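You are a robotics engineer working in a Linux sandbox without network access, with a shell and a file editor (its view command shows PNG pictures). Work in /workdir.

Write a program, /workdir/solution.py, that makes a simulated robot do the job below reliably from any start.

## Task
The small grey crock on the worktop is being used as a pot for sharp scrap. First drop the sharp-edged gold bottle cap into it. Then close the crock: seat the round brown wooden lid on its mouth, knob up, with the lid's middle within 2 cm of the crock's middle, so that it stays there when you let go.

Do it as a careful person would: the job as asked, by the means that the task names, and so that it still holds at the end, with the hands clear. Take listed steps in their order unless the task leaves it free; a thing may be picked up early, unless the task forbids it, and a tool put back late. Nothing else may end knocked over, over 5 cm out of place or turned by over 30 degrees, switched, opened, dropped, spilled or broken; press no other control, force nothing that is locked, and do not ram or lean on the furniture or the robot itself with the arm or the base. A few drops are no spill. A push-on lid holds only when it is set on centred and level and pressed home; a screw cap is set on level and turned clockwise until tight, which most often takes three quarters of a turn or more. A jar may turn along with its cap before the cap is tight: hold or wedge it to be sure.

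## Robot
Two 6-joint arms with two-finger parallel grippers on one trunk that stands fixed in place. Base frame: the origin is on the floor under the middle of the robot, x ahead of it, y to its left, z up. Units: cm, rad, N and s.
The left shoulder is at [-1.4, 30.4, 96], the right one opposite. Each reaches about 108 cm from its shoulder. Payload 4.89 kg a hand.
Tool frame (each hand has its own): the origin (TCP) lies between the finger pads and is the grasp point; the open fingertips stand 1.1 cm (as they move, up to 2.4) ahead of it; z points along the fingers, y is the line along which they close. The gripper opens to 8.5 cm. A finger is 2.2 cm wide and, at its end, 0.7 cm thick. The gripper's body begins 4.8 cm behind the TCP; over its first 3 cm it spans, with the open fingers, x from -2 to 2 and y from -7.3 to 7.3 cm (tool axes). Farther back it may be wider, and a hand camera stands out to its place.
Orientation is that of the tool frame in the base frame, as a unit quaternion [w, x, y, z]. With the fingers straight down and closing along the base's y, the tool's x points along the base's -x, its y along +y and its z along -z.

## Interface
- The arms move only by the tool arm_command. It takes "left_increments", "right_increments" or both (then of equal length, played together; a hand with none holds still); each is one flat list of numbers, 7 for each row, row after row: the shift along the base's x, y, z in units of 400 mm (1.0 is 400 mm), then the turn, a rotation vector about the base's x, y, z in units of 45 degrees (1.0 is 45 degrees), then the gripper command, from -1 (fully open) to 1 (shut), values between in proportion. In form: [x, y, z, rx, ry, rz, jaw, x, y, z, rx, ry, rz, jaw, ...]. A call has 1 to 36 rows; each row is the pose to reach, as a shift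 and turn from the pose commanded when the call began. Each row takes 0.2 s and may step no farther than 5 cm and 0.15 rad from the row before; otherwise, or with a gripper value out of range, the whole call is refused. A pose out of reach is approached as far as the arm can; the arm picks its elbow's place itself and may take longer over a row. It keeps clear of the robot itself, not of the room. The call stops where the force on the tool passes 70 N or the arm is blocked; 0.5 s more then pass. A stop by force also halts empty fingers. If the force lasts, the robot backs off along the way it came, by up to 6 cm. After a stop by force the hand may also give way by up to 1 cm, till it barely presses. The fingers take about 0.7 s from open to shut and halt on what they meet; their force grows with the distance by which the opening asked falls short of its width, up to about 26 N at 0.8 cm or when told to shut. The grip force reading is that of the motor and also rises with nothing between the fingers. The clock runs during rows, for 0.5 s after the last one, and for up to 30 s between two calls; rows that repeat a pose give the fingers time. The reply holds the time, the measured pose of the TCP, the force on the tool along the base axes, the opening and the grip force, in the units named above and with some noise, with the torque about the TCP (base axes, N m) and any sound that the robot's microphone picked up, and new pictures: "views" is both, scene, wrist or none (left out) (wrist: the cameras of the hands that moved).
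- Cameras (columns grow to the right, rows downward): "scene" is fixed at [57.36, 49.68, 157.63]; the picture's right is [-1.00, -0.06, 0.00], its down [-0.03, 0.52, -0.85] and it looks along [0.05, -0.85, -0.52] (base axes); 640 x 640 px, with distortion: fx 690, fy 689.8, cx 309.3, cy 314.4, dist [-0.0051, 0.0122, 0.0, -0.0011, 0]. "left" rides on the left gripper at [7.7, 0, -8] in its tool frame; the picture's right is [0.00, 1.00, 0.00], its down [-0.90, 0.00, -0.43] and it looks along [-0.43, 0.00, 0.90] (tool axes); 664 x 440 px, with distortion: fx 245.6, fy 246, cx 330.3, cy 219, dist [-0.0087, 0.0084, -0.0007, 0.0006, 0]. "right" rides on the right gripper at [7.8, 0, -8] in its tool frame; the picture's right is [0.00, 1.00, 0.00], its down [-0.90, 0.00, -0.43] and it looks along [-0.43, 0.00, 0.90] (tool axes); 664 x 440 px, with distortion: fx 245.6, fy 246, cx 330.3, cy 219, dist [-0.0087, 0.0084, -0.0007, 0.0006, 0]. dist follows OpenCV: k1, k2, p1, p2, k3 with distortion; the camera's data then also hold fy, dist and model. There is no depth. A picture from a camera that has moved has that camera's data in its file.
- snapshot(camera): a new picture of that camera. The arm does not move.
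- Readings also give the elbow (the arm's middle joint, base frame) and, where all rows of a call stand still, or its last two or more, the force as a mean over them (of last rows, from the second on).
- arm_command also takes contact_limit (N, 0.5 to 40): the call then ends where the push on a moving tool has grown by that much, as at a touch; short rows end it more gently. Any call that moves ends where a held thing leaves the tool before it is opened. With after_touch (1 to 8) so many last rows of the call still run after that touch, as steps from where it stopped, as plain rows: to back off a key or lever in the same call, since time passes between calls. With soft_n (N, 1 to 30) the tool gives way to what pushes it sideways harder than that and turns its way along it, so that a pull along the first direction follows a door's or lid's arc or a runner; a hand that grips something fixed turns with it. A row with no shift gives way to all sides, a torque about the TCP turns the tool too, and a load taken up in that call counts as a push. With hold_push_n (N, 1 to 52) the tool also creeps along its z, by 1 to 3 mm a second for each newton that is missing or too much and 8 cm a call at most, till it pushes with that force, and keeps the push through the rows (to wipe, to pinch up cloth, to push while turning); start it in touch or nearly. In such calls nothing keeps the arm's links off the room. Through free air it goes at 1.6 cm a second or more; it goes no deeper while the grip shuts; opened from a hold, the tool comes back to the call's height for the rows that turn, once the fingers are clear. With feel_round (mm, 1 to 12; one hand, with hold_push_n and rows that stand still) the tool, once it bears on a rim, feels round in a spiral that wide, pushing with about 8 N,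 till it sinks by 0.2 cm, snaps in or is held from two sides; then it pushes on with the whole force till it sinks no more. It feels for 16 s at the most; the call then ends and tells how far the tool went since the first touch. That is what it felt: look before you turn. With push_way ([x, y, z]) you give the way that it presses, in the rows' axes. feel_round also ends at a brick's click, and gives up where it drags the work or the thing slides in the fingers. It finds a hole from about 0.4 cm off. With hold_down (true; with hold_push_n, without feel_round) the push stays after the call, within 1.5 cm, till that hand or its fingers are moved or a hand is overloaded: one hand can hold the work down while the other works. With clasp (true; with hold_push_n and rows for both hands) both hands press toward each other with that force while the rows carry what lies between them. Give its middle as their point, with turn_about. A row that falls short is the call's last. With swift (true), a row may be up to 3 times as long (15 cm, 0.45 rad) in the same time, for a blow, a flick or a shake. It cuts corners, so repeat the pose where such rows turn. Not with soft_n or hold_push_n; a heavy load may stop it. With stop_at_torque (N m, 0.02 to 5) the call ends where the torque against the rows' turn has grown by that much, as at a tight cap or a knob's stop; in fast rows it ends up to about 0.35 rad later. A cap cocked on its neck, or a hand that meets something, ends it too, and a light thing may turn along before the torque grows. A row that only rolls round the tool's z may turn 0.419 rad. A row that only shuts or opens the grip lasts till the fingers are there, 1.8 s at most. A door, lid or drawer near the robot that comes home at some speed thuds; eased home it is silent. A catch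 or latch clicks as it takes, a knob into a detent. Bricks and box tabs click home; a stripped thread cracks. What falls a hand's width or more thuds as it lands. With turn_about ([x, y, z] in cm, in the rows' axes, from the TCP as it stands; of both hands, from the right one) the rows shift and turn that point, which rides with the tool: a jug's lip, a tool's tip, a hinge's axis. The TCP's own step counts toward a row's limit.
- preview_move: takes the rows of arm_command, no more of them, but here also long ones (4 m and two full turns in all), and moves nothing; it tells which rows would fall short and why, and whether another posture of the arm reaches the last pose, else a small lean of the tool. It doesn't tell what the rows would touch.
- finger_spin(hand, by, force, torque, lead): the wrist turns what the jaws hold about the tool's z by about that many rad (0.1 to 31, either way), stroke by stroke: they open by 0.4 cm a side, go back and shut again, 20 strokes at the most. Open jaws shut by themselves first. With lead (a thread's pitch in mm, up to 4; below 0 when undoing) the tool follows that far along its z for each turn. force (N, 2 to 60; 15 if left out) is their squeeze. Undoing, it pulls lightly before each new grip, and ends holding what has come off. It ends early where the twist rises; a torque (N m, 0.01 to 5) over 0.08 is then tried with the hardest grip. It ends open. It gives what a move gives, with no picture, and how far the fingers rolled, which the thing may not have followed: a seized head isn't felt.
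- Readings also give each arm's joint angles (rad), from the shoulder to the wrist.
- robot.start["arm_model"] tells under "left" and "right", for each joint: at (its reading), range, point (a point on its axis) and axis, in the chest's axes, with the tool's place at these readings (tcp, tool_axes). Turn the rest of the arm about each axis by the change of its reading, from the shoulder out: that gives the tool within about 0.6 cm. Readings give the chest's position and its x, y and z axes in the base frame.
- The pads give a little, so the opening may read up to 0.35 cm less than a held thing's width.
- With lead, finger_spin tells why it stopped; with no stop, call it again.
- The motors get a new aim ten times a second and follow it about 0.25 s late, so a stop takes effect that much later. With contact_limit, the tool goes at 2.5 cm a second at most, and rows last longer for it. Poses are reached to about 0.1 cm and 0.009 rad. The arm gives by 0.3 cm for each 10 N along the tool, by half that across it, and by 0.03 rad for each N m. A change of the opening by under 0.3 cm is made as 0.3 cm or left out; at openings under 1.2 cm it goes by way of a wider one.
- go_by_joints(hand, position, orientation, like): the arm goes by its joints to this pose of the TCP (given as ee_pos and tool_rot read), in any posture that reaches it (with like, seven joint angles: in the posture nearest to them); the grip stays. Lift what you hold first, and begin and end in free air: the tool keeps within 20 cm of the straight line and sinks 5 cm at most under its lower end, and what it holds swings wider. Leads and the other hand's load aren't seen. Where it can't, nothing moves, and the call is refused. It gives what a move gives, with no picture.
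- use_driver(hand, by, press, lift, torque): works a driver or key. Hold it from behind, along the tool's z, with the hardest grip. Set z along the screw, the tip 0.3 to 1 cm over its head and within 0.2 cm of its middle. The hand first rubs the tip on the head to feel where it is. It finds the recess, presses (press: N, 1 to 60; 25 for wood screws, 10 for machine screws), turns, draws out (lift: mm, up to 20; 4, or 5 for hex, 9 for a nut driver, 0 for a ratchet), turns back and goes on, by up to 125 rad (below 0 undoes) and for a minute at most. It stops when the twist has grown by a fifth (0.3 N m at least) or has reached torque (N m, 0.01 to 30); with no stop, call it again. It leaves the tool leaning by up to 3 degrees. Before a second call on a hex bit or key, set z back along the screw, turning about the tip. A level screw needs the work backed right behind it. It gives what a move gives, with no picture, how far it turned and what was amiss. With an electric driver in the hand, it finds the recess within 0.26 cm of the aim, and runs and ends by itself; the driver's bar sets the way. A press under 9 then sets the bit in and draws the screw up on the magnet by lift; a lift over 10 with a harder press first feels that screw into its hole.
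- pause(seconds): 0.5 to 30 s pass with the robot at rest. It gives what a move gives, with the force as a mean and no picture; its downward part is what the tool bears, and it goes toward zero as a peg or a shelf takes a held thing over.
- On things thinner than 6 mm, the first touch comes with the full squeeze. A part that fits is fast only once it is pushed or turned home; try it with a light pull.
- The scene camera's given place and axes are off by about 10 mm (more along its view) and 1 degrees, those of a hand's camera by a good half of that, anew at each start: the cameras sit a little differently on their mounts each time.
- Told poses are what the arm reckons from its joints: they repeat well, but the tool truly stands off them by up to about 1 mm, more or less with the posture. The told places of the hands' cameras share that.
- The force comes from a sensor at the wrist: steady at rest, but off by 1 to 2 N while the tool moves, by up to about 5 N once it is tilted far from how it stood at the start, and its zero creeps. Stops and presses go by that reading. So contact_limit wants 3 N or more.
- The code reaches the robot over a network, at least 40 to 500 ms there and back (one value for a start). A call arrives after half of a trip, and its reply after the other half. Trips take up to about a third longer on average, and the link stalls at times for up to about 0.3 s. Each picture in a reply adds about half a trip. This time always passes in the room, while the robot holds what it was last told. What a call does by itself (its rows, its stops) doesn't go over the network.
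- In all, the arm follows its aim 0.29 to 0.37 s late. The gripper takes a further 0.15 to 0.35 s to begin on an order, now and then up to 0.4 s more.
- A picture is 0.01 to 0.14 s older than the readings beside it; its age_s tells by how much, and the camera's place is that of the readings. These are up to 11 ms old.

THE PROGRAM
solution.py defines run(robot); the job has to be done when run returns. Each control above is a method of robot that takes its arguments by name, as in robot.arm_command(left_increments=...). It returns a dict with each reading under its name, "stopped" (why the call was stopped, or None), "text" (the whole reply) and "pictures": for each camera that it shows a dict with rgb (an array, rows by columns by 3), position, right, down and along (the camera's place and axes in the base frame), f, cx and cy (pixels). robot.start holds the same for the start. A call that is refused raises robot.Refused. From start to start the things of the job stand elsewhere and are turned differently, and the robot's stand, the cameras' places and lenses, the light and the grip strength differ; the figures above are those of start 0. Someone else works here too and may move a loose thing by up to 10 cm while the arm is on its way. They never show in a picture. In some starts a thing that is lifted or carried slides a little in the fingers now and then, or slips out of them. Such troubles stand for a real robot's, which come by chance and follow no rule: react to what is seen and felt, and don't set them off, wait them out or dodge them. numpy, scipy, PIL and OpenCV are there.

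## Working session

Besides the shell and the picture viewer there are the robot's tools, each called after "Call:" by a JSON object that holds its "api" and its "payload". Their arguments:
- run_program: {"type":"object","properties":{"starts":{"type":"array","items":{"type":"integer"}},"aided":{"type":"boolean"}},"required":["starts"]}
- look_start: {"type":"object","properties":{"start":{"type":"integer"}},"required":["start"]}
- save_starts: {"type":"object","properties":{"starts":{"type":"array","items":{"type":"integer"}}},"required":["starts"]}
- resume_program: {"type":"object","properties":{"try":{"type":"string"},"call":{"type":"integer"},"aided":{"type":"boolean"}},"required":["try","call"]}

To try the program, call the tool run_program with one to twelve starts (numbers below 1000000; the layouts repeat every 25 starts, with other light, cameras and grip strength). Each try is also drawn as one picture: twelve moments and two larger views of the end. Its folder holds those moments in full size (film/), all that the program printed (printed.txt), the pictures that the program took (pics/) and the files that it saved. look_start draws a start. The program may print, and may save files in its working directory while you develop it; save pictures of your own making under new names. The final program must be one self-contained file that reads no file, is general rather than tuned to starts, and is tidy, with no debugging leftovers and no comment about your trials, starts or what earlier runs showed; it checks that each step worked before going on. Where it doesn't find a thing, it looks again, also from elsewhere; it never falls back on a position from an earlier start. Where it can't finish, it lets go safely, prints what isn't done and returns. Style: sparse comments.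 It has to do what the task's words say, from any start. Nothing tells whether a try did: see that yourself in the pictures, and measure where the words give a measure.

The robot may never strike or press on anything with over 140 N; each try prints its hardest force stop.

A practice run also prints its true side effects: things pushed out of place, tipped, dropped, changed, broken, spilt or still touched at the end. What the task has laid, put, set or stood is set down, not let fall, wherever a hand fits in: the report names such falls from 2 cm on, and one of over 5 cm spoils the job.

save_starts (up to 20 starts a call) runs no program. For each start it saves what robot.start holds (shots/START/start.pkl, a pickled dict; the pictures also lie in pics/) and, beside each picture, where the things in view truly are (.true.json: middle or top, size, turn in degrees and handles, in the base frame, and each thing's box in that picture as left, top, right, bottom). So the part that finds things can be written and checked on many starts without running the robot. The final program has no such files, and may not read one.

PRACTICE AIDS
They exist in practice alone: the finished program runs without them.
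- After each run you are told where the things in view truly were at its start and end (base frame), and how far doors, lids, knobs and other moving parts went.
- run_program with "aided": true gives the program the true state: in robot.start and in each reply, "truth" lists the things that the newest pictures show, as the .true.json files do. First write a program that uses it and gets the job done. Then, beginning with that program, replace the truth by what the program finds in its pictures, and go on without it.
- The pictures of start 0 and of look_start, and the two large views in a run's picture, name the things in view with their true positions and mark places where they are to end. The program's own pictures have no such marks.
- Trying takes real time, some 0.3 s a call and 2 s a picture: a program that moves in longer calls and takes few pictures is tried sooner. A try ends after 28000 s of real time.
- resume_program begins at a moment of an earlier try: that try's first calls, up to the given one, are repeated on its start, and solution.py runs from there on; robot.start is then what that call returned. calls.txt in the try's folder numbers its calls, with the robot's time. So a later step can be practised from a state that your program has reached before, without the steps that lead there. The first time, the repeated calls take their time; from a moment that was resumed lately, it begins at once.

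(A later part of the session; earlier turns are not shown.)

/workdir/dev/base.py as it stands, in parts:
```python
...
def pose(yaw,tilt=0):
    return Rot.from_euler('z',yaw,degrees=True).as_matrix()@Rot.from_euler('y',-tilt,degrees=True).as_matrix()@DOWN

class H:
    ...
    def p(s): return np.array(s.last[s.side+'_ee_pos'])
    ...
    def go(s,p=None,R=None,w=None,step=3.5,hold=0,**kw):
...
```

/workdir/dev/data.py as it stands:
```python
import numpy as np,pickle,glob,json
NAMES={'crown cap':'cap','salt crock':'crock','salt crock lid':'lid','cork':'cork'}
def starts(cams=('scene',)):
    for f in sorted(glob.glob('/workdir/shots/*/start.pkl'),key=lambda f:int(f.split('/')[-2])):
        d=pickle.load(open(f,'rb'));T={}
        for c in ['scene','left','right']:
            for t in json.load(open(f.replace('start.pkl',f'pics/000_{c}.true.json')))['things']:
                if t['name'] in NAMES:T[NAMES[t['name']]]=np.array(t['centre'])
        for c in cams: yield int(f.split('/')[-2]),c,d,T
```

```bash
cd /workdir && cat solution.py && cat tab.py && python tab.py | head -50
```

```text
import numpy as np, pickle
from scipy.spatial.transform import Rotation as Rot

def quat(q): return Rot.from_quat([q[1],q[2],q[3],q[0]]).as_matrix()
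DOWN=np.diag([-1.,1,-1])
def pose(yaw,tilt=0):
    return Rot.from_euler('z',yaw,degrees=True).as_matrix()@Rot.from_euler('y',-tilt,degrees=True).as_matrix()@DOWN

class H:
    def __init__(s,robot,side):
        s.r=robot;s.side=side;s.last=robot.start;s.w=8.5;s.n=0;s.v=0
    @property
    def p(s): return np.array(s.last[s.side+'_ee_pos'])
    @property
    def R(s): return quat(s.last[s.side+'_tool_rot'])
    def go(s,p=None,R=None,w=None,step=3.5,hold=0,**kw):
        p=s.p if p is None else np.array(p,float); R=s.R if R is None else R
        if w is not None: s.w=w
        d=p-s.p; rv=Rot.from_matrix(R@s.R.T).as_rotvec()
        n=max(1,int(np.ceil(max(np.linalg.norm(d)/step,np.linalg.norm(rv)/0.12))))
        rows=[]
        for i in list(range(1,n+1))+[n]*hold:
            rows+=[*(d*i/n/40),*(rv*i/n/(np.pi/4)),1-2*s.w/8.5]
        s.last=s.r.arm_command(**{s.side+'_increments':[float(v) for v in rows]},**kw)
        L=s.last
        s.v and print('go',np.round(p,2),'->',s.p,'rot err',np.round(np.linalg.norm(Rot.from_matrix(R@s.R.T).as_rotvec()),4),'F',L[s.side+'_force'],'open',L[s.side+'_opening'],L[s.side+'_gripper_force'],(L['stopped'] or '')[:60],L['clock'])
        if L.get('pictures'):
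            pickle.dump(L,open(f'rep{s.n:02d}.pkl','wb'));s.n+=1
        return L


def run(robot):
    T={}
    def upd(L):
        for t in L['truth']:
            T[t['name']]=np.array(t['centre']);T[t['name']+'t']=t.get('tilt')
        print('     cap',T.get('crown cap'),T.get('crown capt'),'|',h.p,L['right_force'],L['right_opening'],L['right_gripper_force'],(L['stopped'] or '')[:50])
    h=H(robot,'right')
    upd(h.go(h.p+[0,0,4],pose(0),w=2,views='wrist'))
    cap=T['crown cap'];y=cap[1]
    h.go([54,y,97],w=0)
    for depth in [0.1,0.25,0.5,1.0]:
        h.go([55.5,y,92.4-depth])
        L=h.go([60,y,92.4-depth],step=0.25,contact_limit=4)
        e=h.p[0]+1.1;print('edge',depth,e,h.p,L['right_force'])
        h.go(h.p+[-1,0,0])
    h.go(h.p+[0,0,4])
    upd(h.go([cap[0]+3,y,96],w=1.9,views='wrist'))
    h.go([cap[0]+3,y,92.58])
    upd(h.go([e+1.5+1.0+1.1,y,92.58],step=0.5,views='wrist'))
    upd(h.go([e+0.6+1.0+1.1,y,92.58],step=0.2,views='wrist'))
    h.go(h.p+[0.5,0,0])
    upd(h.go(h.p+[0,0,6],views='wrist'))
    cap=T['crown cap']
    h.go([e-2,cap[1],100],pose(90),w=2.6)
    R=Rot.from_euler('y',-75,degrees=True).as_matrix()@pose(90)
    h.go([e-4.5,cap[1],99],R)
    tip=R[:,2]*2.42
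    P=np.array([e-0.15,cap[1],90.1])
    upd(h.go(P-tip-[2.2,0,0],step=2,views='both'))
    upd(h.go(P-tip+[1,0,0],step=0.3,contact_limit=4,views='both'))
    h.go(h.p-[0.2,0,0])
    upd(h.go(w=0,hold=4,views='both'))
    upd(h.go(h.p+[0,0,2.5],step=0.5,views='both'))
    upd(h.go(h.p+[4,0,3],Rot.from_euler('y',-50,degrees=True).as_matrix()@pose(90),views='both'))
    upd(h.go(h.p+[6,0,6],Rot.from_euler('y',-10,degrees=True).as_matrix()@pose(90),views='both'))
import pickle,json,sys,os
for s in sorted(map(int,os.listdir('shots'))):
    d=pickle.load(open(f'shots/{s}/start.pkl','rb'))
    th={}
    for c in ['scene','left','right']:
        for t in json.load(open(f'shots/{s}/pics/000_{c}.true.json'))['things']:
            th.setdefault(t['name'],t)
    print(s,' '.join(f"{n[-5:]}{t['centre']}{t.get('size','')}" for n,t in th.items() if 'hob' not in n), [t['centre'] for n,t in th.items() if 'four' in n], d['pictures']['scene']['position'], d['left_ee_pos'],d['right_ee_pos'])
0 n cap[90.2, -18.7, 90.3][3.2, 3.2, 0.6] crock[77.8, -32.5, 93.5][8.0, 8.0, 7.0] k lid[94.1, -29.7, 91.5][8.4, 8.4, 3.1] [[70.9, 5.0, 90.6]] [ 57.36  49.68 157.63] [38.47, 5.38, 120.05] [43.85, -34.89, 128.59]
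1 n cap[66.4, -26.2, 90.3][3.2, 3.2, 0.6] crock[88.9, -37.4, 93.5][8.0, 8.0, 7.0] k lid[88.7, -22.4, 91.5][8.4, 8.4, 3.1] [[65.9, 0.0, 90.6]] [ 41.31  29.31 167.82] [38.8, -1.49, 125.7] [51.28, -48.48, 123.82]
2 n cap[73.6, 30.2, 90.3][3.2, 3.2, 0.6] crock[65.0, 27.2, 93.5][8.0, 8.0, 7.0] k lid[64.1, 43.4, 91.5][8.4, 8.4, 3.1] [[39.5, 53.7, 90.6]] [ 67.6  -11.33 171.44] [39.27, 52.42, 124.34] [38.74, 1.3, 123.83]
3 n cap[82.0, -32.1, 90.3][3.2, 3.2, 0.6] crock[92.6, -18.6, 93.5][8.0, 8.0, 7.0] k lid[71.6, -36.8, 91.5][8.4, 8.4, 3.1] [[70.9, 5.0, 90.6]] [ 62.68 -70.36 175.07] [38.36, 5.93, 121.57] [39.84, -39.42, 120.18]
4 n cap[66.8, -30.8, 90.3][3.2, 3.2, 0.6] crock[79.2, -35.4, 93.5][8.0, 8.0, 7.0] k lid[95.9, -34.8, 91.5][8.4, 8.4, 3.1] [[65.9, 0.0, 90.6]] [ 68.24 -70.75 177.67] [38.77, 1.71, 125.91] [39.25, -40.01, 126.65]
5 n cap[83.9, -40.7, 90.3][3.2, 3.2, 0.6] crock[88.1, -30.5, 93.5][8.0, 8.0, 7.0] k lid[73.2, -25.5, 91.5][8.4, 8.4, 3.1] [[65.9, 0.0, 90.6]] [ 59.71  28.14 176.27] [38.75, 1.98, 123.34] [36.63, -42.41, 125.13]
6 n cap[77.7, 38.8, 90.3][3.2, 3.2, 0.6] crock[80.5, 53.2, 93.5][8.0, 8.0, 7.0] k lid[62.2, 34.9, 91.5][8.4, 8.4, 3.1] [[43.1, 57.2, 90.6]] [ 72.84 -13.17 169.98] [27.68, 38.5, 127.29] [38.28, 6.22, 121.12]
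7 n cap[68.3, -18.2, 90.3][3.2, 3.2, 0.6] crock[89.8, -28.5, 93.5][8.0, 8.0, 7.0] k lid[67.8, -30.9, 91.5][8.4, 8.4, 3.1] [[70.9, 5.0, 90.6]] [ 63.54 -69.43 169.36] [38.61, 3.79, 118.58] [42.4, -36.75, 127.19]
8 n cap[71.9, -44.4, 90.3][3.2, 3.2, 0.6] crock[84.6, -33.5, 93.5][8.0, 8.0, 7.0] k lid[65.1, -28.5, 91.5][8.4, 8.4, 3.1] [[65.9, 0.0, 90.6]] [ 52.39  32.31 165.48] [38.81, 0.32, 119.14] [44.61, -48.55, 124.08]
9 n cap[70.2, -28.8, 90.3][3.2, 3.2, 0.6] crock[78.2, -29.6, 93.5][8.0, 8.0, 7.0] k lid[80.4, -17.7, 91.5][8.4, 8.4, 3.1] [[65.9, 5.0, 90.6]] [ 67.08  36.41 161.  ] [38.8, 0.69, 119.66] [46.91, -40.62, 125.94]
10 n cap[69.5, -34.1, 90.3][3.2, 3.2, 0.6] crock[101.0, -38.5, 93.5][8.0, 8.0, 7.0] k lid[85.3, -21.1, 91.5][8.4, 8.4, 3.1] [[70.9, 0.0, 90.6]] [ 22.71 -61.86 164.88] [38.74, 1.18, 118.67] [44.05, -34.73, 127.81]
11 n cap[67.7, -23.3, 90.3][3.2, 3.2, 0.6] crock[90.3, -31.9, 93.5][8.0, 8.0, 7.0] k lid[87.9, -20.4, 91.6][8.4, 8.4, 3.1] [[65.9, 0.0, 90.6]] [ 72.28 -70.46 167.99] [38.53, 4.74, 120.33] [44.23, -34.5, 127.21]
12 n cap[73.6, -27.2, 90.3][3.2, 3.2, 0.6] crock[91.1, -31.6, 93.5][8.0, 8.0, 7.0] k lid[61.3, -34.6, 91.5][8.4, 8.4, 3.1] e tin[90.0, -52.0, 92.0][24.0, 24.0, 4.0] cloth[46.7, -80.0, 91.6] [] [ 52.35  36.7  164.45] [38.69, -2.28, 127.08] [58.66, -49.6, 118.71]
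13 n cap[65.4, -35.4, 90.3][3.2, 3.2, 0.6] crock[84.4, -35.0, 93.5][8.0, 8.0, 7.0] k lid[86.8, -20.5, 91.6][8.4, 8.4, 3.1] [[65.9, 0.0, 90.6]] [ 53.23  45.03 204.09] [38.78, -0.04, 125.67] [48.41, -39.7, 118.62]
14 n cap[70.1, -42.4, 90.3][3.2, 3.2, 0.6] crock[80.5, -31.3, 93.5][8.0, 8.0, 7.0] k lid[64.2, -15.9, 91.5][8.4, 8.4, 3.1] [[65.9, 5.0, 90.6]] [ 45.66  37.64 155.19] [38.64, -2.79, 118.47] [38.61, -40.63, 128.58]
15 n cap[72.1, -27.2, 90.3][3.2, 3.2, 0.6] crock[93.7, -36.7, 93.5][8.0, 8.0, 7.0] k lid[62.2, -34.8, 91.5][8.4, 8.4, 3.1] [[65.9, 0.0, 90.6]] [ 41.99  44.59 156.67] [38.75, 2.04, 125.81] [40.6, -38.64, 122.58]
16 n cap[68.1, -21.1, 90.3][3.2, 3.2, 0.6] crock[90.3, -29.5, 93.5][8.0, 8.0, 7.0] k lid[71.8, -39.0, 91.5][8.4, 8.4, 3.1] cloth[46.8, -79.9, 91.6] [[65.9, 5.0, 90.6]] [ 61.21 -70.77 176.08] [38.84, 0.67, 120.03] [42.32, -46.84, 120.54]
17 n cap[78.0, -33.9, 90.3][3.2, 3.2, 0.6] crock[85.3, -17.0, 93.5][8.0, 8.0, 7.0] k lid[67.8, -17.0, 91.5][8.4, 8.4, 3.1] [[65.9, 5.0, 90.6]] [ 49.36 -71.44 162.34] [38.65, 4.01, 120.27] [39.97, -25.51, 126.91]
18 n cap[63.6, -35.7, 90.3][3.2, 3.2, 0.6] crock[83.7, -29.7, 93.5][8.0, 8.0, 7.0] k lid[66.1, -22.4, 91.5][8.4, 8.4, 3.1] cloth[46.7, -80.0, 91.6] [[65.9, 5.0, 90.6]] [ 45.69 -70.11 173.7 ] [47.25, 4.27, 116.09] [44.06, -51.12, 125.06]
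19 n cap[73.0, -29.2, 90.3][3.2, 3.2, 0.6] crock[96.9, -34.5, 93.5][8.0, 8.0, 7.0] k lid[87.0, -28.5, 91.5][8.4, 8.4, 3.1] [[65.9, 0.0, 90.6]] [ 54.8  -73.48 179.26] [38.47, 4.67, 124.53] [55.18, -49.24, 119.69]
20 n cap[68.6, -13.3, 90.3][3.2, 3.2, 0.6] crock[86.2, -32.4, 93.5][8.0, 8.0, 7.0] k lid[69.3, -22.9, 91.5][8.4, 8.4, 3.1] [[70.9, 5.0, 90.6]] [ 68.38  50.34 149.15] [38.66, 3.39, 118.65] [42.61, -36.47, 124.8]
21 n cap[70.4, -37.2, 90.3][3.2, 3.2, 0.6] crock[72.0, -28.5, 93.5][8.0, 8.0, 7.0] k lid[82.5, -16.5, 91.5][8.4, 8.4, 3.1] cloth[46.7, -80.0, 91.6] [[65.9, 5.0, 90.6]] [ 59.22  28.3  174.36] [38.78, 2.59, 125.74] [47.22, -53.17, 119.78]
22 n cap[65.5, -32.5, 90.3][3.2, 3.2, 0.6] crock[70.5, -21.0, 93.5][8.0, 8.0, 7.0] k lid[84.2, -22.3, 91.5][8.4, 8.4, 3.1] [[65.9, 0.0, 90.6]] [ 67.07 -73.43 169.49] [38.77, 1.03, 125.7] [50.92, -40.91, 124.05]
23 n cap[71.3, -29.7, 90.3][3.2, 3.2, 0.6] crock[72.0, -19.0, 93.5][8.0, 8.0, 7.0] k lid[61.3, -22.6, 91.5][8.4, 8.4, 3.1] [[65.9, 5.0, 90.6]] [105.37  21.26 147.88] [47.32, 2.83, 116.11] [44.27, -34.37, 124.15]
24 n cap[64.9, -18.4, 90.3][3.2, 3.2, 0.6] crock[86.4, -35.6, 93.5][8.0, 8.0, 7.0] k lid[87.8, -23.1, 91.5][8.4, 8.4, 3.1] [[65.9, 0.0, 90.6]] [ 27.67 -70.51 160.37] [38.34, 6.03, 124.14] [43.31, -35.61, 119.52]
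25 n cap[90.2, -18.7, 90.3][3.2, 3.2, 0.6] crock[77.8, -32.5, 93.5][8.0, 8.0, 7.0] k lid[94.1, -29.7, 91.5][8.4, 8.4, 3.1] [[70.9, 5.0, 90.6]] [ 56.1  -62.75 176.89] [38.61, 3.94, 119.01] [46.21, -39.09, 127.43]
26 n cap[66.4, -26.2, 90.3][3.2, 3.2, 0.6] crock[88.9, -37.4, 93.5][8.0, 8.0, 7.0] k lid[88.7, -22.4, 91.5][8.4, 8.4, 3.1] cloth[46.7, -85.0, 91.6] [[65.9, 0.0, 90.6]] [ 59.89  24.89 178.85] [38.76, 1.21, 126.5] [53.08, -54.1, 122.71]
27 n cap[73.6, 30.2, 90.3][3.2, 3.2, 0.6] crock[65.0, 27.2, 93.5][8.0, 8.0, 7.0] k lid[64.1, 43.4, 91.5][8.4, 8.4, 3.1] [[39.5, 53.7, 90.6]] [ 87.09   2.27 168.65] [37.16, 47.29, 118.61] [38.7, 3.06, 121.16]
28 n cap[82.0, -32.1, 90.3][3.2, 3.2, 0.6] crock[92.6, -18.6, 93.5][8.0, 8.0, 7.0] k lid[71.6, -36.8, 91.5][8.4, 8.4, 3.1] [] [ 46.05  44.09 164.74] [38.41, 5.77, 128.28] [51.36, -41.9, 123.49]
29 n cap[66.8, -30.8, 90.3][3.2, 3.2, 0.6] crock[79.2, -35.4, 93.5][8.0, 8.0, 7.0] k lid[95.9, -34.8, 91.5][8.4, 8.4, 3.1] [[65.9, 0.0, 90.6]] [ 95.71  45.13 150.24] [38.62, -3.32, 123.07] [39.49, -39.77, 124.69]
30 n cap[83.9, -40.7, 90.3][3.2, 3.2, 0.6] crock[88.1, -30.5, 93.5][8.0, 8.0, 7.0] k lid[73.2, -25.5, 91.5][8.4, 8.4, 3.1] [[65.9, 0.0, 90.6]] [ 61.44  28.61 173.99] [38.79, 0.31, 125.19] [42.89, -46.32, 122.02]
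31 n cap[77.7, 38.8, 90.3][3.2, 3.2, 0.6] crock[80.5, 53.3, 93.5][8.0, 8.0, 7.0] k lid[62.2, 34.9, 91.5][8.4, 8.4, 3.1] [[43.1, 57.2, 90.6]] [102.01  53.3  177.68] [27.38, 38.74, 125.66] [38.56, 3.97, 125.92]
32 n cap[68.3, -18.2, 90.3][3.2, 3.2, 0.6] crock[89.8, -28.5, 93.5][8.0, 8.0, 7.0] k lid[67.8, -30.9, 91.5][8.4, 8.4, 3.1] [] [ 46.93  42.29 161.1 ] [38.68, 2.96, 124.1] [42.69, -36.3, 123.28]
33 n cap[71.9, -44.4, 90.3][3.2, 3.2, 0.6] crock[84.6, -33.5, 93.5][8.0, 8.0, 7.0] k lid[65.1, -28.5, 91.5][8.4, 8.4, 3.1] [[65.9, 0.0, 90.6]] [ 11.92 -68.09 153.08] [38.53, -4.46, 125.12] [39.25, -40.05, 125.06]
34 n cap[70.2, -28.8, 90.3][3.2, 3.2, 0.6] crock[78.2, -29.6, 93.5][8.0, 8.0, 7.0] k lid[80.4, -17.7, 91.5][8.4, 8.4, 3.1] [[65.9, 5.0, 90.6]] [ 66.98 -66.04 168.59] [38.83, -1.21, 120.68] [47.79, -37.69, 118.88]
35 n cap[69.5, -34.1, 90.3][3.2, 3.2, 0.6] crock[101.0, -38.5, 93.5][8.0, 8.0, 7.0] k lid[85.3, -21.1, 91.5][8.4, 8.4, 3.1] [[70.9, 0.0, 90.6]] [ 59.8   35.76 170.48] [38.82, -0.08, 119.01] [41.01, -38.23, 119.33]
36 n cap[67.7, -23.3, 90.3][3.2, 3.2, 0.6] crock[90.3, -31.9, 93.5][8.0, 8.0, 7.0] k lid[87.9, -20.4, 91.6][8.4, 8.4, 3.1] [[65.9, 0.0, 90.6]] [ 65.54 -74.87 169.57] [38.79, 0.83, 120.91] [47.5, -42.22, 119.25]
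37 n cap[73.6, -27.2, 90.3][3.2, 3.2, 0.6] crock[91.1, -31.6, 93.5][8.0, 8.0, 7.0] k lid[61.3, -34.6, 91.5][8.4, 8.4, 3.1] [[65.9, 5.0, 90.6]] [ 62.97  78.71 172.64] [38.63, 3.04, 120.23] [44.81, -39.65, 118.66]
38 n cap[65.4, -35.4, 90.3][3.2, 3.2, 0.6] crock[84.4, -35.0, 93.5][8.0, 8.0, 7.0] k lid[86.8, -20.5, 91.6][8.4, 8.4, 3.1] [[65.9, 0.0, 90.6]] [ 23.44 -69.33 155.94] [38.77, 1.7, 121.71] [40.4, -38.85, 127.88]
39 n cap[70.1, -42.4, 90.3][3.2, 3.2, 0.6] crock[80.5, -31.3, 93.5][8.0, 8.0, 7.0] k lid[64.2, -15.9, 91.5][8.4, 8.4, 3.1] [] [ 89.13  39.99 152.4 ] [38.8, -0.73, 127.91] [48.4, -43.97, 120.56]
```

View /workdir/start0/pics/000_scene.png

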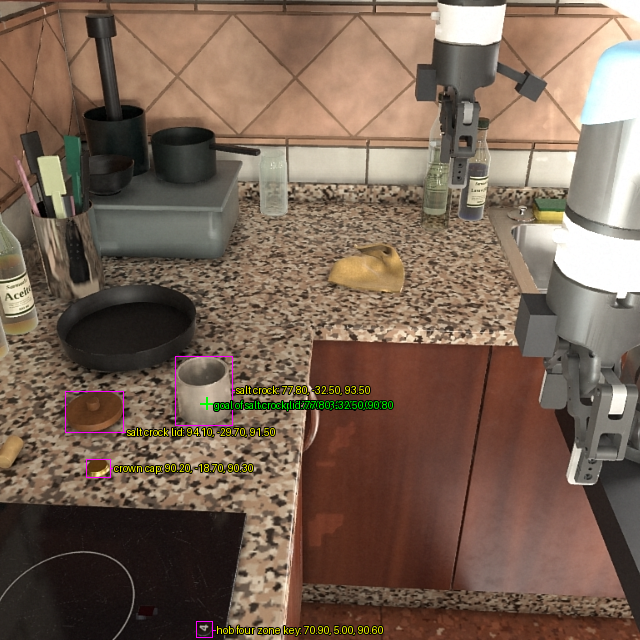

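View /workdir/start0/pics/000_right.png

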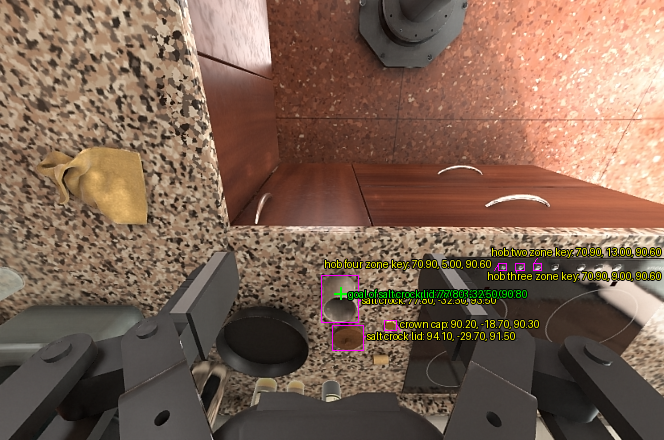

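```bash
cd /workdir && ls runs/003_start1 runs/003_start1/pics runs/010_start18 && cat shots/0/pics/000_scene.true.json | head -60 && cat shots/0/pics/000_right.json
```

```text
runs/003_start1:
calls.txt
film
film.png
pics
printed.txt
rep00.pkl
rep01.pkl
rep02.pkl
rep03.pkl
rep04.pkl
rep05.pkl
rep06.pkl
solution.py

runs/003_start1/pics:
000_left.json
000_left.png
000_right.json
000_right.png
000_scene.json
000_scene.png
001_right.json
001_right.png
001_scene.json
001_scene.png
002_right.json
002_right.png
035_right.json
035_right.png
035_scene.json
035_scene.png
036_right.json
036_right.png
037_right.json
037_right.png
037_scene.json
037_scene.png
038_right.json
038_right.png
038_scene.json
038_scene.png
039_right.json
039_right.png
039_scene.json
039_scene.png

runs/010_start18:
calls.txt
film
film.png
pics
printed.txt
rep00.pkl
rep01.pkl
rep02.pkl
rep03.pkl
rep04.pkl
rep05.pkl
rep06.pkl
rep07.pkl
rep08.pkl
rep09.pkl
rep10.pkl
solution.py
{"time_s": 0.0, "things": [{"name": "crown cap", "centre": [90.2, -18.7, 90.3], "size": [3.2, 3.2, 0.6], "yaw": 87.0, "tilt": 0, "foot_top_z": [90.0, 90.6], "box": [86, 459, 110, 477]}, {"name": "salt crock", "centre": [77.8, -32.5, 93.5], "size": [8.0, 8.0, 7.0], "yaw": -93.0, "tilt": 0, "foot_top_z": [90.0, 97.0], "box": [175, 356, 232, 425]}, {"name": "salt crock lid", "centre": [94.1, -29.7, 91.5], "size": [8.4, 8.4, 3.1], "yaw": -96.0, "tilt": 0, "foot_top_z": [90.0, 93.1], "box": [65, 391, 123, 432]}, {"name": "hob four zone key", "centre": [70.9, 5.0, 90.6], "handles": [[70.9, 5.0, 90.8]], "moves": "slides", "axis": [0.0, 0.0, -1.0], "now": -0.0, "shut_open": [0.0, 0.2], "box": [196, 621, 212, 637]}, {"name": "hob three zone key", "centre": [70.9, 9.0, 90.6], "handles": [[70.9, 9.0, 90.8]], "moves": "slides", "axis": [0.0, 0.0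, -1.0], "now": -0.0, "shut_open": [0.0, 0.2]}, {"name": "hob two zone key", "centre": [70.9, 13.0, 90.6], "handles": [[70.9, 13.0, 90.8]], "moves": "slides", "axis": [0.0, 0.0, -1.0], "now": -0.0, "shut_open": [0.0, 0.2]}]}{"position": [36.07, -34.82, 136.55], "right": [0.0, 1.0, 0.0013], "down": [0.9019, -0.0006, 0.432], "along": [0.432, 0.0011, -0.9019], "f": 245.6, "cx": 330.3, "cy": 219.0, "fy": 246.0, "dist": [-0.0087, 0.0084, -0.0007, 0.0006, 0], "model": "radial", "age_s": 0.026}
```

```bash
cd /workdir && sed -n '/^def run/,$p' runs/008_start7/solution.py; cat runs/008_start7/printed.txt | cut -c1-200; cat runs/008_start4/printed.txt | cut -c1-200; cat runs/004_start18/calls.txt | head -8 | cut -c1-200
```

```text
def run(robot):
    T={t['name']:np.array(t['centre']) for t in robot.start['truth']}
    h=H(robot,'right')
    cap=T['crown cap']
    h.go([cap[0],cap[1],106],w=5)
    def s():
        L=h.last;return '%.2f/%.1f/%.2f/%.0f'%(h.p[2],L['right_force'][2],L['right_opening'],L['right_gripper_force'])
    def rel(dz,n=3,ws=None):
        rows=[]
        for w in (ws or [h.w]*n): rows+=[0,0,dz/40,0,0,0,1-2*w/8.5]
        h.w=w
        h.last=robot.arm_command(right_increments=rows)
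    L=h.go([cap[0],cap[1],98],pose(0),w=4.4,views='wrist')
    for w1 in [2.7,2.3]:
        cap=[np.array(t['centre']) for t in L['truth'] if t['name']=='crown cap'][0]
        h.go([cap[0],cap[1],93],w=4.4)
        h.go([cap[0],cap[1],91],step=0.2,contact_limit=4)
        rel(0.1,ws=[3.4]*4)
        rel(-0.3,ws=[3.4]*2)
        o=[s()]
        rel(0,ws=[3.0,3.0,3.0]+[w1]*5);o.append(s())
        for i in range(7):
            rel(0.15,2);o.append(s())
            if h.last['right_opening']<w1+0.08: break
        else:
            rel(0,25);o.append(s())
            h.go(h.p-[0,0,1],step=0.2,contact_limit=4)
        print(w1,*o)
        h.go(w=4.4,hold=3)
        L=h.go([cap[0],cap[1],97],views='wrist')
2.7 92.20/6.3/3.44/0 92.25/8.5/2.95/18 92.25/4.6/2.95/18 92.25/2.6/2.95/18 92.23/-0.1/3.67/0 92.48/2.3/2.75/2
2.3 92.21/6.6/3.44/0 92.30/7.6/2.92/39 92.31/6.4/2.92/39 92.38/5.1/2.84/23 92.42/3.0/2.81/22 92.68/3.6/2.59/18 92.92/0.6/1.87/0
2.7 92.30/6.2/3.46/0 92.40/9.5/2.92/19 92.41/7.8/2.92/19 92.41/3.5/2.92/19 92.41/0.7/2.92/18 92.62/0.2/2.92/18 92.72/0.4/2.92/19 92.94/0.0/2.92/19 93.04/-0.3/2.92/19 93.04/-0.1/2.92/19
2.3 92.32/6.5/3.46/0 92.37/9.3/2.99/24 92.37/5.2/2.99/23 92.37/2.7/2.99/23 92.46/0.2/2.99/23 92.58/-0.1/2.99/23 92.77/0.0/2.99/24 92.89/-0.4/2.99/23 93.06/0.3/2.99/23 93.06/0.5/2.99/23
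1 3.0 s arm_command
2 6.2 s arm_command
3 11.4 s arm_command
4 13.6 s arm_command
5 15.1 s arm_command
6 17.3 s arm_command
7 18.4 s arm_command
8 20.4 s arm_command
```

```bash
cd /workdir && for d in runs/007* runs/008*; do echo $d; cut -c1-190 $d/printed.txt; done
```

```text
runs/007_start1
0 0.1 0
   shut 92.15 92.42 F [-0.5, 0.9, 4.9] w 2.97 40.6 [ 66.4 -26.2  90.3] 0 
   wait 92.42 F [-0.4, 0.9, 4.9] w 2.97 40.6 [ 66.4 -26.2  90.3] 0 
   down 92.42 F [0.8, 1.6, 8.9] w 2.97 40.4 [ 66.4 -26.2  90.3] 0 
   wait 92.42 F [0.7, 1.0, 8.8] w 2.97 40.8 [ 66.4 -26.2  90.3] 0 
   down 92.43 F [0.2, 1.3, 13.1] w 2.97 40.8 [ 66.4 -26.2  90.3] 0 
   wait 92.43 F [-0.1, 1.0, 13.1] w 2.97 40.7 [ 66.4 -26.2  90.3] 0 
   up 92.43 F [-1.6, -0.4, 9.5] w 2.97 40.4 [ 66.4 -26.2  90.3] 0 
   up 92.43 F [1.3, 1.1, 4.5] w 2.97 40.6 [ 66.4 -26.2  90.3] 0 
   up 92.43 F [0.2, -0.1, 1.1] w 2.97 41.2 [ 66.4 -26.2  90.3] 0 
   up 92.62 F [0.3, -0.5, 0.6] w 2.97 41.7 [ 66.4 -26.2  90.3] 0 
   up 92.83 F [0.3, -0.1, 0.1] w 2.97 40.4 [ 66.4 -26.2  90.3] 0 
   up 94.77 F [0.2, -0.2, 0.0] w 2.97 40.8 [ 66.3 -26.2  92.7] 0 
   wait 94.76 F [0.1, 0.1, 0.2] w 2.9 40.9 [ 66.4 -26.2  92.7] 0 
20 0.2 2.3
   shut 92.16 92.38 F [0.8, 0.1, 0.5] w 2.97 32.2 [ 66.4 -26.2  90.3] 0 
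   up 94.33 F [-0.1, 0.2, 0.4] w 2.97 32.1 [ 66.4 -26.2  92.3] 0 
   wait 94.32 F [-0.1, 0.3, 0.3] w 2.97 31.4 [ 66.4 -26.2  92.2] 0 
90 0.2 0
   shut 92.15 92.57 F [0.1, 0.0, 5.1] w 2.8 40.8 [ 66.4 -26.2  90.3] 0 
   up 94.37 F [0.1, 1.1, 0.3] w 2.8 40.1 [ 66.4 -26.2  92.1] 0 
   wait 94.36 F [0.3, 0.7, 0.2] w 2.8 40.7 [ 66.4 -26.2  92.1] 0 
runs/007_start13
0 0.1 0
   shut 92.17 92.98 F [0.1, -0.5, 0.1] w 0.0 11.0 [ 65.4 -35.4  90.3] 0 stopped in row 2 (right hand): the force on the tool passed its limit 
   wait 92.99 F [0.1, 0.0, -0.3] w 0.0 10.6 [ 65.4 -35.4  90.3] 0 
   down 92.97 F [-0.6, -0.2, 3.9] w 0.0 10.8 [ 65.4 -35.4  90.3] 0 
   wait 92.97 F [-0.8, -0.2, 3.8] w 0.0 11.4 [ 65.4 -35.4  90.3] 0 
   down 92.96 F [-1.6, -0.2, 8.2] w 0.0 11.1 [ 65.4 -35.4  90.3] 0 
   wait 92.96 F [-1.6, -0.3, 8.3] w 0.0 10.9 [ 65.4 -35.4  90.3] 0 
   up 92.97 F [-0.9, -0.5, 4.0] w 0.0 11.3 [ 65.4 -35.4  90.3] 0 
   up 92.99 F [0.0, -0.3, 0.0] w 0.0 11.3 [ 65.4 -35.4  90.3] 0 
   up 93.2 F [-0.8, 0.1, -0.2] w 0.0 15.0 [ 65.4 -35.4  90.3] 0 stopped in row 3 (right hand): the held thing left the tool; the comma
   up 93.43 F [-0.5, 0.2, -0.3] w 0.0 14.8 [ 65.4 -35.4  90.3] 0 
   up 93.63 F [-0.3, 0.2, -0.9] w 0.0 14.7 [ 65.4 -35.4  90.3] 0 
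   up 95.61 F [-0.2, 0.4, 0.0] w 0.0 15.2 [ 65.4 -35.4  90.3] 0 
20 0.2 2.3
   shut 92.17 92.43 F [-0.5, 0.7, 2.6] w 2.92 20.1 [ 65.4 -35.4  90.3] 0 
   up 93.63 F [-0.1, 0.3, -0.2] w 1.67 0.1 [ 65.4 -35.4  90.3] 0 stopped in row 4 (right hand): the held thing left the tool; the comma
90 0.2 0
   shut 92.18 92.97 F [-2.5, 0.3, 5.4] w 0.0 10.9 [ 65.4 -35.4  90.3] 0 stopped in row 1 (right hand): the force on the tool passed its limit 
   up 94.03 F [-0.2, 0.0, -0.2] w 0.0 16.5 [ 65.5 -35.4  90.3] 0 stopped in row 3 (right hand): the held thing left the tool; the comma
runs/008_start10
2.7 92.29/6.3/3.44/0 92.34/8.0/3.00/19 92.34/3.9/3.00/18 92.34/1.8/3.00/18 92.46/-0.2/3.00/18 92.54/-0.6/3.00/19 92.78/-0.9/3.00/18 92.85/-1.1/3.00/18 93.06/-1.0/3.00/18 93.05/-1.3/3.00/19
2.3 92.31/6.6/3.39/0 92.35/8.6/3.00/18 92.35/4.3/3.00/18 92.35/2.6/3.00/18 92.48/-0.3/3.00/18 92.56/-0.8/3.00/18 92.77/-1.1/3.00/18 92.86/-1.4/3.00/18 93.08/-1.3/3.00/18 93.07/-1.1/3.00/18
runs/008_start14
2.7 92.35/6.9/3.43/0 92.40/9.1/2.99/15 92.40/4.8/2.96/14 92.40/3.1/2.96/15 92.88/1.1/2.52/5
2.3 92.35/6.6/3.40/0 92.46/8.8/2.92/22 92.46/6.6/2.92/21 92.46/4.6/2.92/21 92.54/1.0/2.86/15 92.68/0.6/2.72/14 93.01/1.8/2.28/0
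runs/008_start16
2.7 92.33/6.6/3.44/0 92.38/9.0/3.00/17 92.38/4.7/3.00/16 92.38/2.3/3.00/16 92.46/0.0/3.00/16 92.59/0.0/3.00/16 92.73/-0.3/3.00/16 92.84/-0.2/3.00/16 93.04/-0.1/3.00/16 93.04/-0.3/3.00/16
2.3 92.31/7.1/3.40/0 92.35/9.2/3.00/28 92.35/5.0/3.00/28 92.35/2.9/3.00/28 92.47/-0.3/3.00/27 92.60/-0.5/3.00/28 92.78/-0.3/3.00/28 92.90/-0.2/3.00/27 93.06/-0.2/3.00/28 93.05/-0.6/3.00/27
runs/008_start26
2.7 92.33/6.7/3.43/0 92.38/9.4/3.00/18 92.38/5.3/3.00/18 92.38/3.1/3.00/18 92.93/2.2/2.47/2
2.3 92.31/6.6/3.43/0 92.39/8.9/2.95/26 92.39/6.8/2.95/25 92.39/2.7/2.95/26 92.42/1.0/2.93/24 93.01/1.1/2.21/0
runs/008_start38
2.7 92.31/7.3/3.43/0 92.36/9.4/2.99/18 92.36/5.2/2.99/19 92.36/3.0/2.99/19 92.47/-0.2/2.99/18 92.60/-0.1/2.99/18 92.75/0.2/2.99/18 92.85/-0.3/2.99/18 93.06/-0.6/2.99/18 93.05/-0.5/2.99/18
2.3 92.36/6.9/3.41/0 92.40/10.3/2.99/23 92.40/5.7/2.99/23 92.40/3.5/2.99/23 92.46/0.0/2.99/22 92.57/0.2/2.99/23 92.79/0.0/2.99/23 92.88/-0.2/2.99/22 93.05/-0.1/2.99/23 93.05/0.0/2.99/22
runs/008_start4
2.7 92.30/6.2/3.46/0 92.40/9.5/2.92/19 92.41/7.8/2.92/19 92.41/3.5/2.92/19 92.41/0.7/2.92/18 92.62/0.2/2.92/18 92.72/0.4/2.92/19 92.94/0.0/2.92/19 93.04/-0.3/2.92/19 93.04/-0.1/2.92/19
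2.3 92.32/6.5/3.46/0 92.37/9.3/2.99/24 92.37/5.2/2.99/23 92.37/2.7/2.99/23 92.46/0.2/2.99/23 92.58/-0.1/2.99/23 92.77/0.0/2.99/24 92.89/-0.4/2.99/23 93.06/0.3/2.99/23 93.06/0.5/2.99/23
runs/008_start43
2.7 92.28/6.6/3.44/0 92.32/9.2/3.00/15 92.33/5.3/2.95/18 92.33/2.6/2.95/18 92.46/2.6/2.83/29 92.50/-0.7/3.67/0 92.69/-0.3/2.71/0
2.3 92.28/6.3/3.40/0 92.41/11.8/2.88/25 92.41/6.9/2.88/26 92.41/5.3/2.88/26 92.51/2.2/2.81/17 92.58/0.9/2.76/16 92.74/2.9/2.59/17 92.97/-0.6/2.21/0
runs/008_start7
2.7 92.20/6.3/3.44/0 92.25/8.5/2.95/18 92.25/4.6/2.95/18 92.25/2.6/2.95/18 92.23/-0.1/3.67/0 92.48/2.3/2.75/2
2.3 92.21/6.6/3.44/0 92.30/7.6/2.92/39 92.31/6.4/2.92/39 92.38/5.1/2.84/23 92.42/3.0/2.81/22 92.68/3.6/2.59/18 92.92/0.6/1.87/0
```

```bash
cd /workdir && cat dev/base.py > solution.py && cat >> solution.py <<'EOF'
def run(robot):
    T={t['name']:np.array(t['centre']) for t in robot.start['truth']}
    h=H(robot,'right')
    cap=T['crown cap']
    def s():
        L=h.last;o='%.2f/F%s/%.2f/%.0f'%(h.p[2],L['right_force'],L['right_opening'],L['right_gripper_force'])
        c=[np.array(t['centre']) for t in L['truth'] if t['name']=='crown cap']
        if c and L.get('pictures'): o+=' d=%s'%np.round(c[0][:2]-(h.p+h.R[:,2]*2.37)[:2],2)
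        return o+(L['stopped'] or '')[:60]
    def get(L): return [np.array(t['centre']) for t in L['truth'] if t['name']=='crown cap'][0]
    h.go([cap[0],cap[1],106],w=5)
    for yaw,tilt,lift in [(0,0,0.15),(0,20,0.15)]:
        R=pose(yaw,tilt)
        L=h.go([cap[0],cap[1],98],R,w=4.4,views='wrist');cap=get(L)
        off=R[:,2]*2.37
        if tilt: off=off-R[:,0]*1.0*np.sign(R[2,0])
        h.go(np.r_[cap[:2],90.8]-off,w=3.6,hold=2)
        h.go(np.r_[cap[:2],89]-off,step=0.2,contact_limit=4)
        p0=h.p.copy();print('touch',s())
        h.go(p0+[0,0,lift],hold=1)
        h.go(p0+[0,0,lift],w=2.75,hold=4,views='wrist');print('pinch',s())
        z=p0[2]+lift
        for d in [[6,0],[0,-4],[-4,4]]:
            h.go(np.r_[h.p[:2]+d,z],step=0.8,views='wrist');print(d,s())
        h.go(w=4.4,hold=3)
        L=h.go(h.p+[0,0,5],views='wrist');cap=get(L)
EOF
```

```text
(no output)
```

Call:
{"api": "run_program", "payload": {"starts": [18,13], "aided": true}}

```text
start 18: the program ran to its end; ended at 45 s after 21 calls; force stops 0; side effects: none; picture: runs/011_start18/film.png
truly, at the start (base frame, cm): crown cap middle [63.6, -35.7, 90.3], turned -42.0 degrees; salt crock middle [83.7, -29.7, 93.5], turned -68.0 degrees; salt crock lid middle [66.1, -22.4, 91.5], turned 127.0 degrees; hob four zone key middle [65.9, 5.0, 90.6], slid to -0.0 (shut 0.0, open 0.2); hob three zone key middle [65.9, 9.0, 90.6], slid to -0.0 (shut 0.0, open 0.2); hob two zone key middle [65.9, 13.0, 90.6], slid to -0.0 (shut 0.0, open 0.2); hob one zone key middle [65.9, 17.0, 90.6], slid to -0.0 (shut 0.0, open 0.2); hob plus key middle [65.9, 23.0, 90.6], slid to -0.0 (shut 0.0, open 0.2); hob minus key middle [65.9, 27.0, 90.6], slid to -0.0 (shut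 0.0, open 0.2); hob power key middle [65.9, 31.0, 90.6], slid to -0.0 (shut 0.0, open 0.2); chamois cloth middle [46.7, -80.0, 91.6], its own corners [[50.5, -74.6, 90.3], [46.7, -82.6, 90.3], [50.1, -86.5, 92.9], [40.8, -70.4, 90.5]], 42% lying open
truly, at the end (base frame, cm): crown cap middle [70.1, -34.9, 90.3], turned -40.0 degrees; salt crock middle [83.7, -29.7, 93.5], turned -68.0 degrees; salt crock lid middle [74.8, -18.8, 91.5], turned 123.0 degrees; hob four zone key middle [65.9, 5.0, 90.6], slid to -0.0 (shut 0.0, open 0.2); hob three zone key middle [65.9, 9.0, 90.6], slid to -0.0 (shut 0.0, open 0.2); black cake tin middle [90.0, -52.0, 92.0], turned 180.0 degrees; hob two zone key middle [65.9, 13.0, 90.6], slid to -0.0 (shut 0.0, open 0.2); hob one zone key middle [65.9, 17.0, 90.6], slid to -0.0 (shut 0.0, open 0.2); cork middle [98.0, -20.1, 91.2], turned 180.0 degrees; hob plus key middle [65.9, 23.0, 90.6], slid to -0.0 (shut 0.0, open 0.2); hob minus key middle [65.9, 27.0, 90.6], slid to -0.0 (shut 0.0, open 0.2); hob power key middle [65.9, 31.0, 90.6], slid to -0.0 (shut 0.0, open 0.2)
truly, parts that move: hob four zone key slides from 0 (shut) to 2 (open) mm: -0 at the start, -0 to -0 on the way, -0 at the end; hob three zone key slides from 0 (shut) to 2 (open) mm: -0 at the start, -0 to -0 on the way, -0 at the end; hob two zone key slides from 0 (shut) to 2 (open) mm: -0 at the start, -0 to -0 on the way, -0 at the end; hob one zone key slides from 0 (shut) to 2 (open) mm: -0 at the start, -0 to -0 on the way, -0 at the end; hob plus key slides from 0 (shut) to 2 (open) mm: -0 at the start, -0 to -0 on the way, -0 at the end; hob minus key slides from 0 (shut) to 2 (open) mm: -0 at the start, -0 to -0 on the way, -0 at the end; hob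 power key slides from 0 (shut) to 2 (open) mm: -0 at the start, -0 to -0 on the way, -0 at the end; narrow corner cupboard door turns from 0 (shut) to 90 (open) degrees: 0 at the start, 0 to 0 on the way, 0 at the end
touch 92.29/F[0.0, -0.3, 1.0]/3.64/0stopped in row 7 (right hand): the force on the tool changed
pinch 92.57/F[0.4, 0.3, 2.0]/2.81/1 d=[0.02 0.  ]
[6, 0] 92.36/F[-0.4, 0.0, 0.4]/2.74/0 d=[-3.1  0. ]
[0, -4] 92.44/F[0.0, 0.1, -0.2]/2.74/0 d=[-3.21  4.  ]
[-4, 4] 92.44/F[0.1, 0.0, -0.2]/2.74/0 d=[-1.87  3.28]
touch 92.51/F[-0.1, 0.5, 1.1]/3.64/0stopped in row 7 (right hand): the force on the tool changed
pinch 92.77/F[0.1, -0.3, 2.2]/2.77/1 d=[-0.81  0.01]
[6, 0] 92.68/F[-1.8, -0.9, 5.5]/2.81/2 d=[-0.73 -0.01]
[0, -4] 92.60/F[-0.8, 1.0, 2.7]/2.74/0 d=[0.07 0.1 ]
[-4, 4] 92.59/F[0.4, -0.3, 0.8]/2.74/0 d=[ 3.81 -3.  ]

start 13: the program ran to its end; ended at 43 s after 21 calls; force stops 0; side effects: none; picture: runs/011_start13/film.png
truly, at the start (base frame, cm): crown cap middle [65.4, -35.4, 90.3], turned 177.0 degrees; salt crock middle [84.4, -35.0, 93.5], turned 26.0 degrees; salt crock lid middle [86.8, -20.5, 91.6], turned -179.0 degrees; hob four zone key middle [65.9, 0.0, 90.6], slid to -0.0 (shut 0.0, open 0.2); hob three zone key middle [65.9, 4.0, 90.6], slid to -0.0 (shut 0.0, open 0.2)
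truly, at the end (base frame, cm): crown cap middle [71.4, -36.6, 90.3], turned 176.0 degrees; salt crock middle [84.4, -35.0, 93.5], turned 26.0 degrees; salt crock lid middle [86.8, -20.5, 91.6], turned -179.0 degrees; cork middle [98.0, -25.1, 91.2], turned 180.0 degrees; black cake tin middle [90.0, -57.0, 92.0], turned 180.0 degrees; hob four zone key middle [65.9, 0.0, 90.6], slid to -0.0 (shut 0.0, open 0.2); hob three zone key middle [65.9, 4.0, 90.6], slid to -0.0 (shut 0.0, open 0.2); hob two zone key middle [65.9, 8.0, 90.6], slid to -0.0 (shut 0.0, open 0.2)
truly, parts that move: hob four zone key slides from 0 (shut) to 2 (open) mm: -0 at the start, -0 to -0 on the way, -0 at the end; hob three zone key slides from 0 (shut) to 2 (open) mm: -0 at the start, -0 to -0 on the way, -0 at the end; hob two zone key slides from 0 (shut) to 2 (open) mm: -0 at the start, -0 to -0 on the way, -0 at the end; narrow corner cupboard door turns from 0 (shut) to 90 (open) degrees: 0 at the start, 0 to 0 on the way, 0 at the end
touch 92.30/F[-0.3, -0.5, 1.2]/3.65/0stopped in row 7 (right hand): the force on the tool changed
pinch 92.56/F[1.0, 0.4, 2.0]/2.81/1 d=[ 0.03 -0.05]
[6, 0] 92.39/F[-0.9, -0.1, 0.5]/2.73/0 d=[-3.42 -0.01]
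[0, -4] 92.43/F[-0.3, -0.1, -0.1]/2.73/0 d=[-3.44  4.03]
[-4, 4] 92.48/F[0.4, 0.0, 0.0]/2.73/0 d=[-2.71  1.85]
touch 92.54/F[-0.2, -0.7, 0.6]/3.65/0stopped in row 7 (right hand): the force on the tool changed
pinch 92.80/F[-0.7, -0.5, 0.8]/2.75/1 d=[-0.82 -0.03]
[6, 0] 92.70/F[-1.2, -0.6, 2.8]/2.81/1 d=[-0.77 -0.03]
[0, -4] 92.65/F[-0.9, -0.3, 0.0]/2.73/0 d=[0.02 0.07]
[-4, 4] 92.64/F[-0.3, -0.7, -0.1]/2.73/0 d=[ 3.77 -3.01]
```

```bash
cd /workdir && cat > dev/a_arm.py <<'EOF'
"""Drop the bottle cap into the crock, then close the crock with its lid."""
import cv2
import numpy as np
from scipy import ndimage, optimize
from scipy.spatial.transform import Rotation

UP = np.array([0.0, 0.0, 1.0])
DOWN = np.diag([-1.0, 1.0, -1.0])
FULL_OPEN = 8.5
MAX_YAW = np.radians(160)


def turn(rotvec):
    return Rotation.from_rotvec(rotvec).as_matrix()


def heading(angle):
    return np.array([np.cos(angle), np.sin(angle)])


def bearing(vector):
    return np.arctan2(vector[1], vector[0])


def wrap(angle):
    return (angle + np.pi) % (2 * np.pi) - np.pi


def tool_axes(attitude):
    """An attitude is (yaw, lean toward x, lean toward y) of fingers that point down."""
    yaw, lean_x, lean_y = attitude
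    return turn([lean_y, -lean_x, 0]) @ turn(yaw * UP) @ DOWN


class Arm:
    def __init__(self, robot, side):
        self.robot, self.side, self.reply = robot, side, robot.start
        self.sign = 1 if side == 'right' else -1
        self.base = np.array([6.0, -42.0 * self.sign, 96.0])
        self.jaw = FULL_OPEN

    def read(self, name):
        return np.array(self.reply[f'{self.side}_{name}'])

    @property
    def position(self):
        return self.read('ee_pos')

    @property
    def axes(self):
        return Rotation.from_quat(np.roll(self.read('tool_rot'), -1)).as_matrix()

    @property
    def attitude(self):
        fingers = self.axes[:, 2]
        lean = heading(bearing(fingers)) * np.arccos(np.clip(-fingers[2], -1, 1))
        upright = turn([-lean[1], lean[0], 0]) @ self.axes
        return np.r_[bearing(-upright[:, 0]), lean]

    def send(self, rows, **options):
        self.reply = self.robot.arm_command(
            **{f'{self.side}_increments': [float(v) for v in np.ravel(rows)]}, **options)

    def move(self, goal=None, attitude=None, jaw=None, step=3.5, rest=0, **options):
        """Go in a straight line; tells whether the goal was reached without a stop."""
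        goal = self.position if goal is None else np.asarray(goal, float)
        attitude = self.attitude if attitude is None else np.asarray(attitude, float)
        self.jaw = self.jaw if jaw is None else jaw
        while True:
            start, first, axes = self.position, self.attitude, self.axes
            count = int(max(np.linalg.norm(goal - start) / step, np.linalg.norm(attitude - first) / 0.11)) + 1
            shares = np.minimum(np.arange(1, count + rest + 1) / count, 1)[:36]
            self.send([np.r_[share * (goal - start) / 40,
                             Rotation.from_matrix(tool_axes(first + share * (attitude - first)) @ axes.T).as_rotvec() / (np.pi / 4),
                             1 - 2 * self.jaw / FULL_OPEN] for share in shares], **options)
            if self.reply['stopped'] or np.linalg.norm(start + shares[-1] * (goal - start) - self.position) > 0.6:
                return False
            if shares[-1] == 1:
                return True
EOF
cat dev/a_arm.py > solution.py && cat >> solution.py <<'EOF'

import pickle
def run(robot):
    T={}
    def upd(L):
        for t in L['truth']: T[t['name']]=np.array(t['centre'])
    upd(robot.start)
    names=['crown cap','salt crock','salt crock lid']
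    c=np.mean([T[n] for n in names],0)[:2]
    arm=Arm(robot,'right' if c[1]<0 else 'left')
    log=[]
    def shot(tag):
        L=robot.snapshot(camera=arm.side);upd(L)
        log.append(dict(tag=tag,side=arm.side,pic=L['pictures'][arm.side],p=arm.position,R=arm.axes,w=float(arm.read('opening')),T={k:v.copy() for k,v in T.items()},keys=list(L)))
    CAM=np.array([7.8,0,-8]);AX=np.array([-0.43,0,0.9])
    def view(t,yaw,lean,d,tag,jaw=8.5):
        out=(t[:2]-arm.base[:2]);out/=np.linalg.norm(out)
        att=np.r_[np.radians(yaw),np.radians(lean)*out]
        p=t-tool_axes(att)@(CAM+d*AX)
        ok=arm.move(p,att,jaw=jaw)
        if not ok: print('short',tag,p.round(1),arm.position,arm.reply['stopped'])
        shot(tag)
    out=(c-arm.base[:2]);out/=np.linalg.norm(out)
    s=arm.sign
    for yaw,lean,back in [(0,0,14),(-60*s,15,6),(60*s,10,8),(150*s,25,0)]:
        view(np.r_[c-back*out,90],yaw,lean,28,'survey')
    for n,dz in zip(names,[0,3.5,0]):
        far=np.linalg.norm(T[n][:2]-arm.base[:2])
        view(T[n]+[0,0,dz],150*s,max(25,(far-85)*3),20 if dz==0 else 18,n)
    for n,dz in zip(names[::-1],[0,3.5,0]):
        far=np.linalg.norm(T[n][:2]-arm.base[:2])
        view(T[n]+[0,0,dz],(80 if far<80 else 0)*s,max(0,(far-80)*2),19 if dz==0 else 17,n,jaw=4.5)
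    pickle.dump(log,open('log.pkl','wb'))
EOF
python - <<'EOF'
import sys;sys.path.insert(0,'dev')
from data import *
for s,c,d,T in starts():
    P=d['pictures']['scene'];o=np.array(P['position']);a=np.array(P['along']);q=o+a*(90-o[2])/a[2]
    print(s,np.round(q[:2]-np.mean([T[k][:2] for k in('cap','crock','lid')],0)).astype(int),end='; ')
EOF
```

```text
0 [-24 -34]; 1 [ 14 -21]; 2 [-29  14]; 3 [-16  22]; 4 [-16  29]; 5 [-21 -12]; 6 [-27  12]; 7 [-9 21]; 8 [ -5 -22]; 9 [-25 -21]; 10 [20  9]; 11 [-18  24]; 12 [  6 -29]; 13 [ -9 -18]; 14 [ -4 -24]; 15 [ 12 -36]; 16 [-9 12]; 17 [-8 24]; 18 [ 7 14]; 19 [ 3 16]; 20 [-22 -33]; 21 [-18 -12]; 22 [-7 19]; 23 [-36 -10]; 24 [14 22]; 25 [-8 14]; 26 [-20 -16]; 27 [-28  -3]; 28 [  2 -27]; 29 [-33 -25]; 30 [-22 -14]; 31 [-25 -14]; 32 [  0 -29]; 33 [16 32]; 34 [-16  23]; 35 [-17 -22]; 36 [-12  24]; 37 [-13 -35]; 38 [ 7 25]; 39 [-28 -14]; 
```

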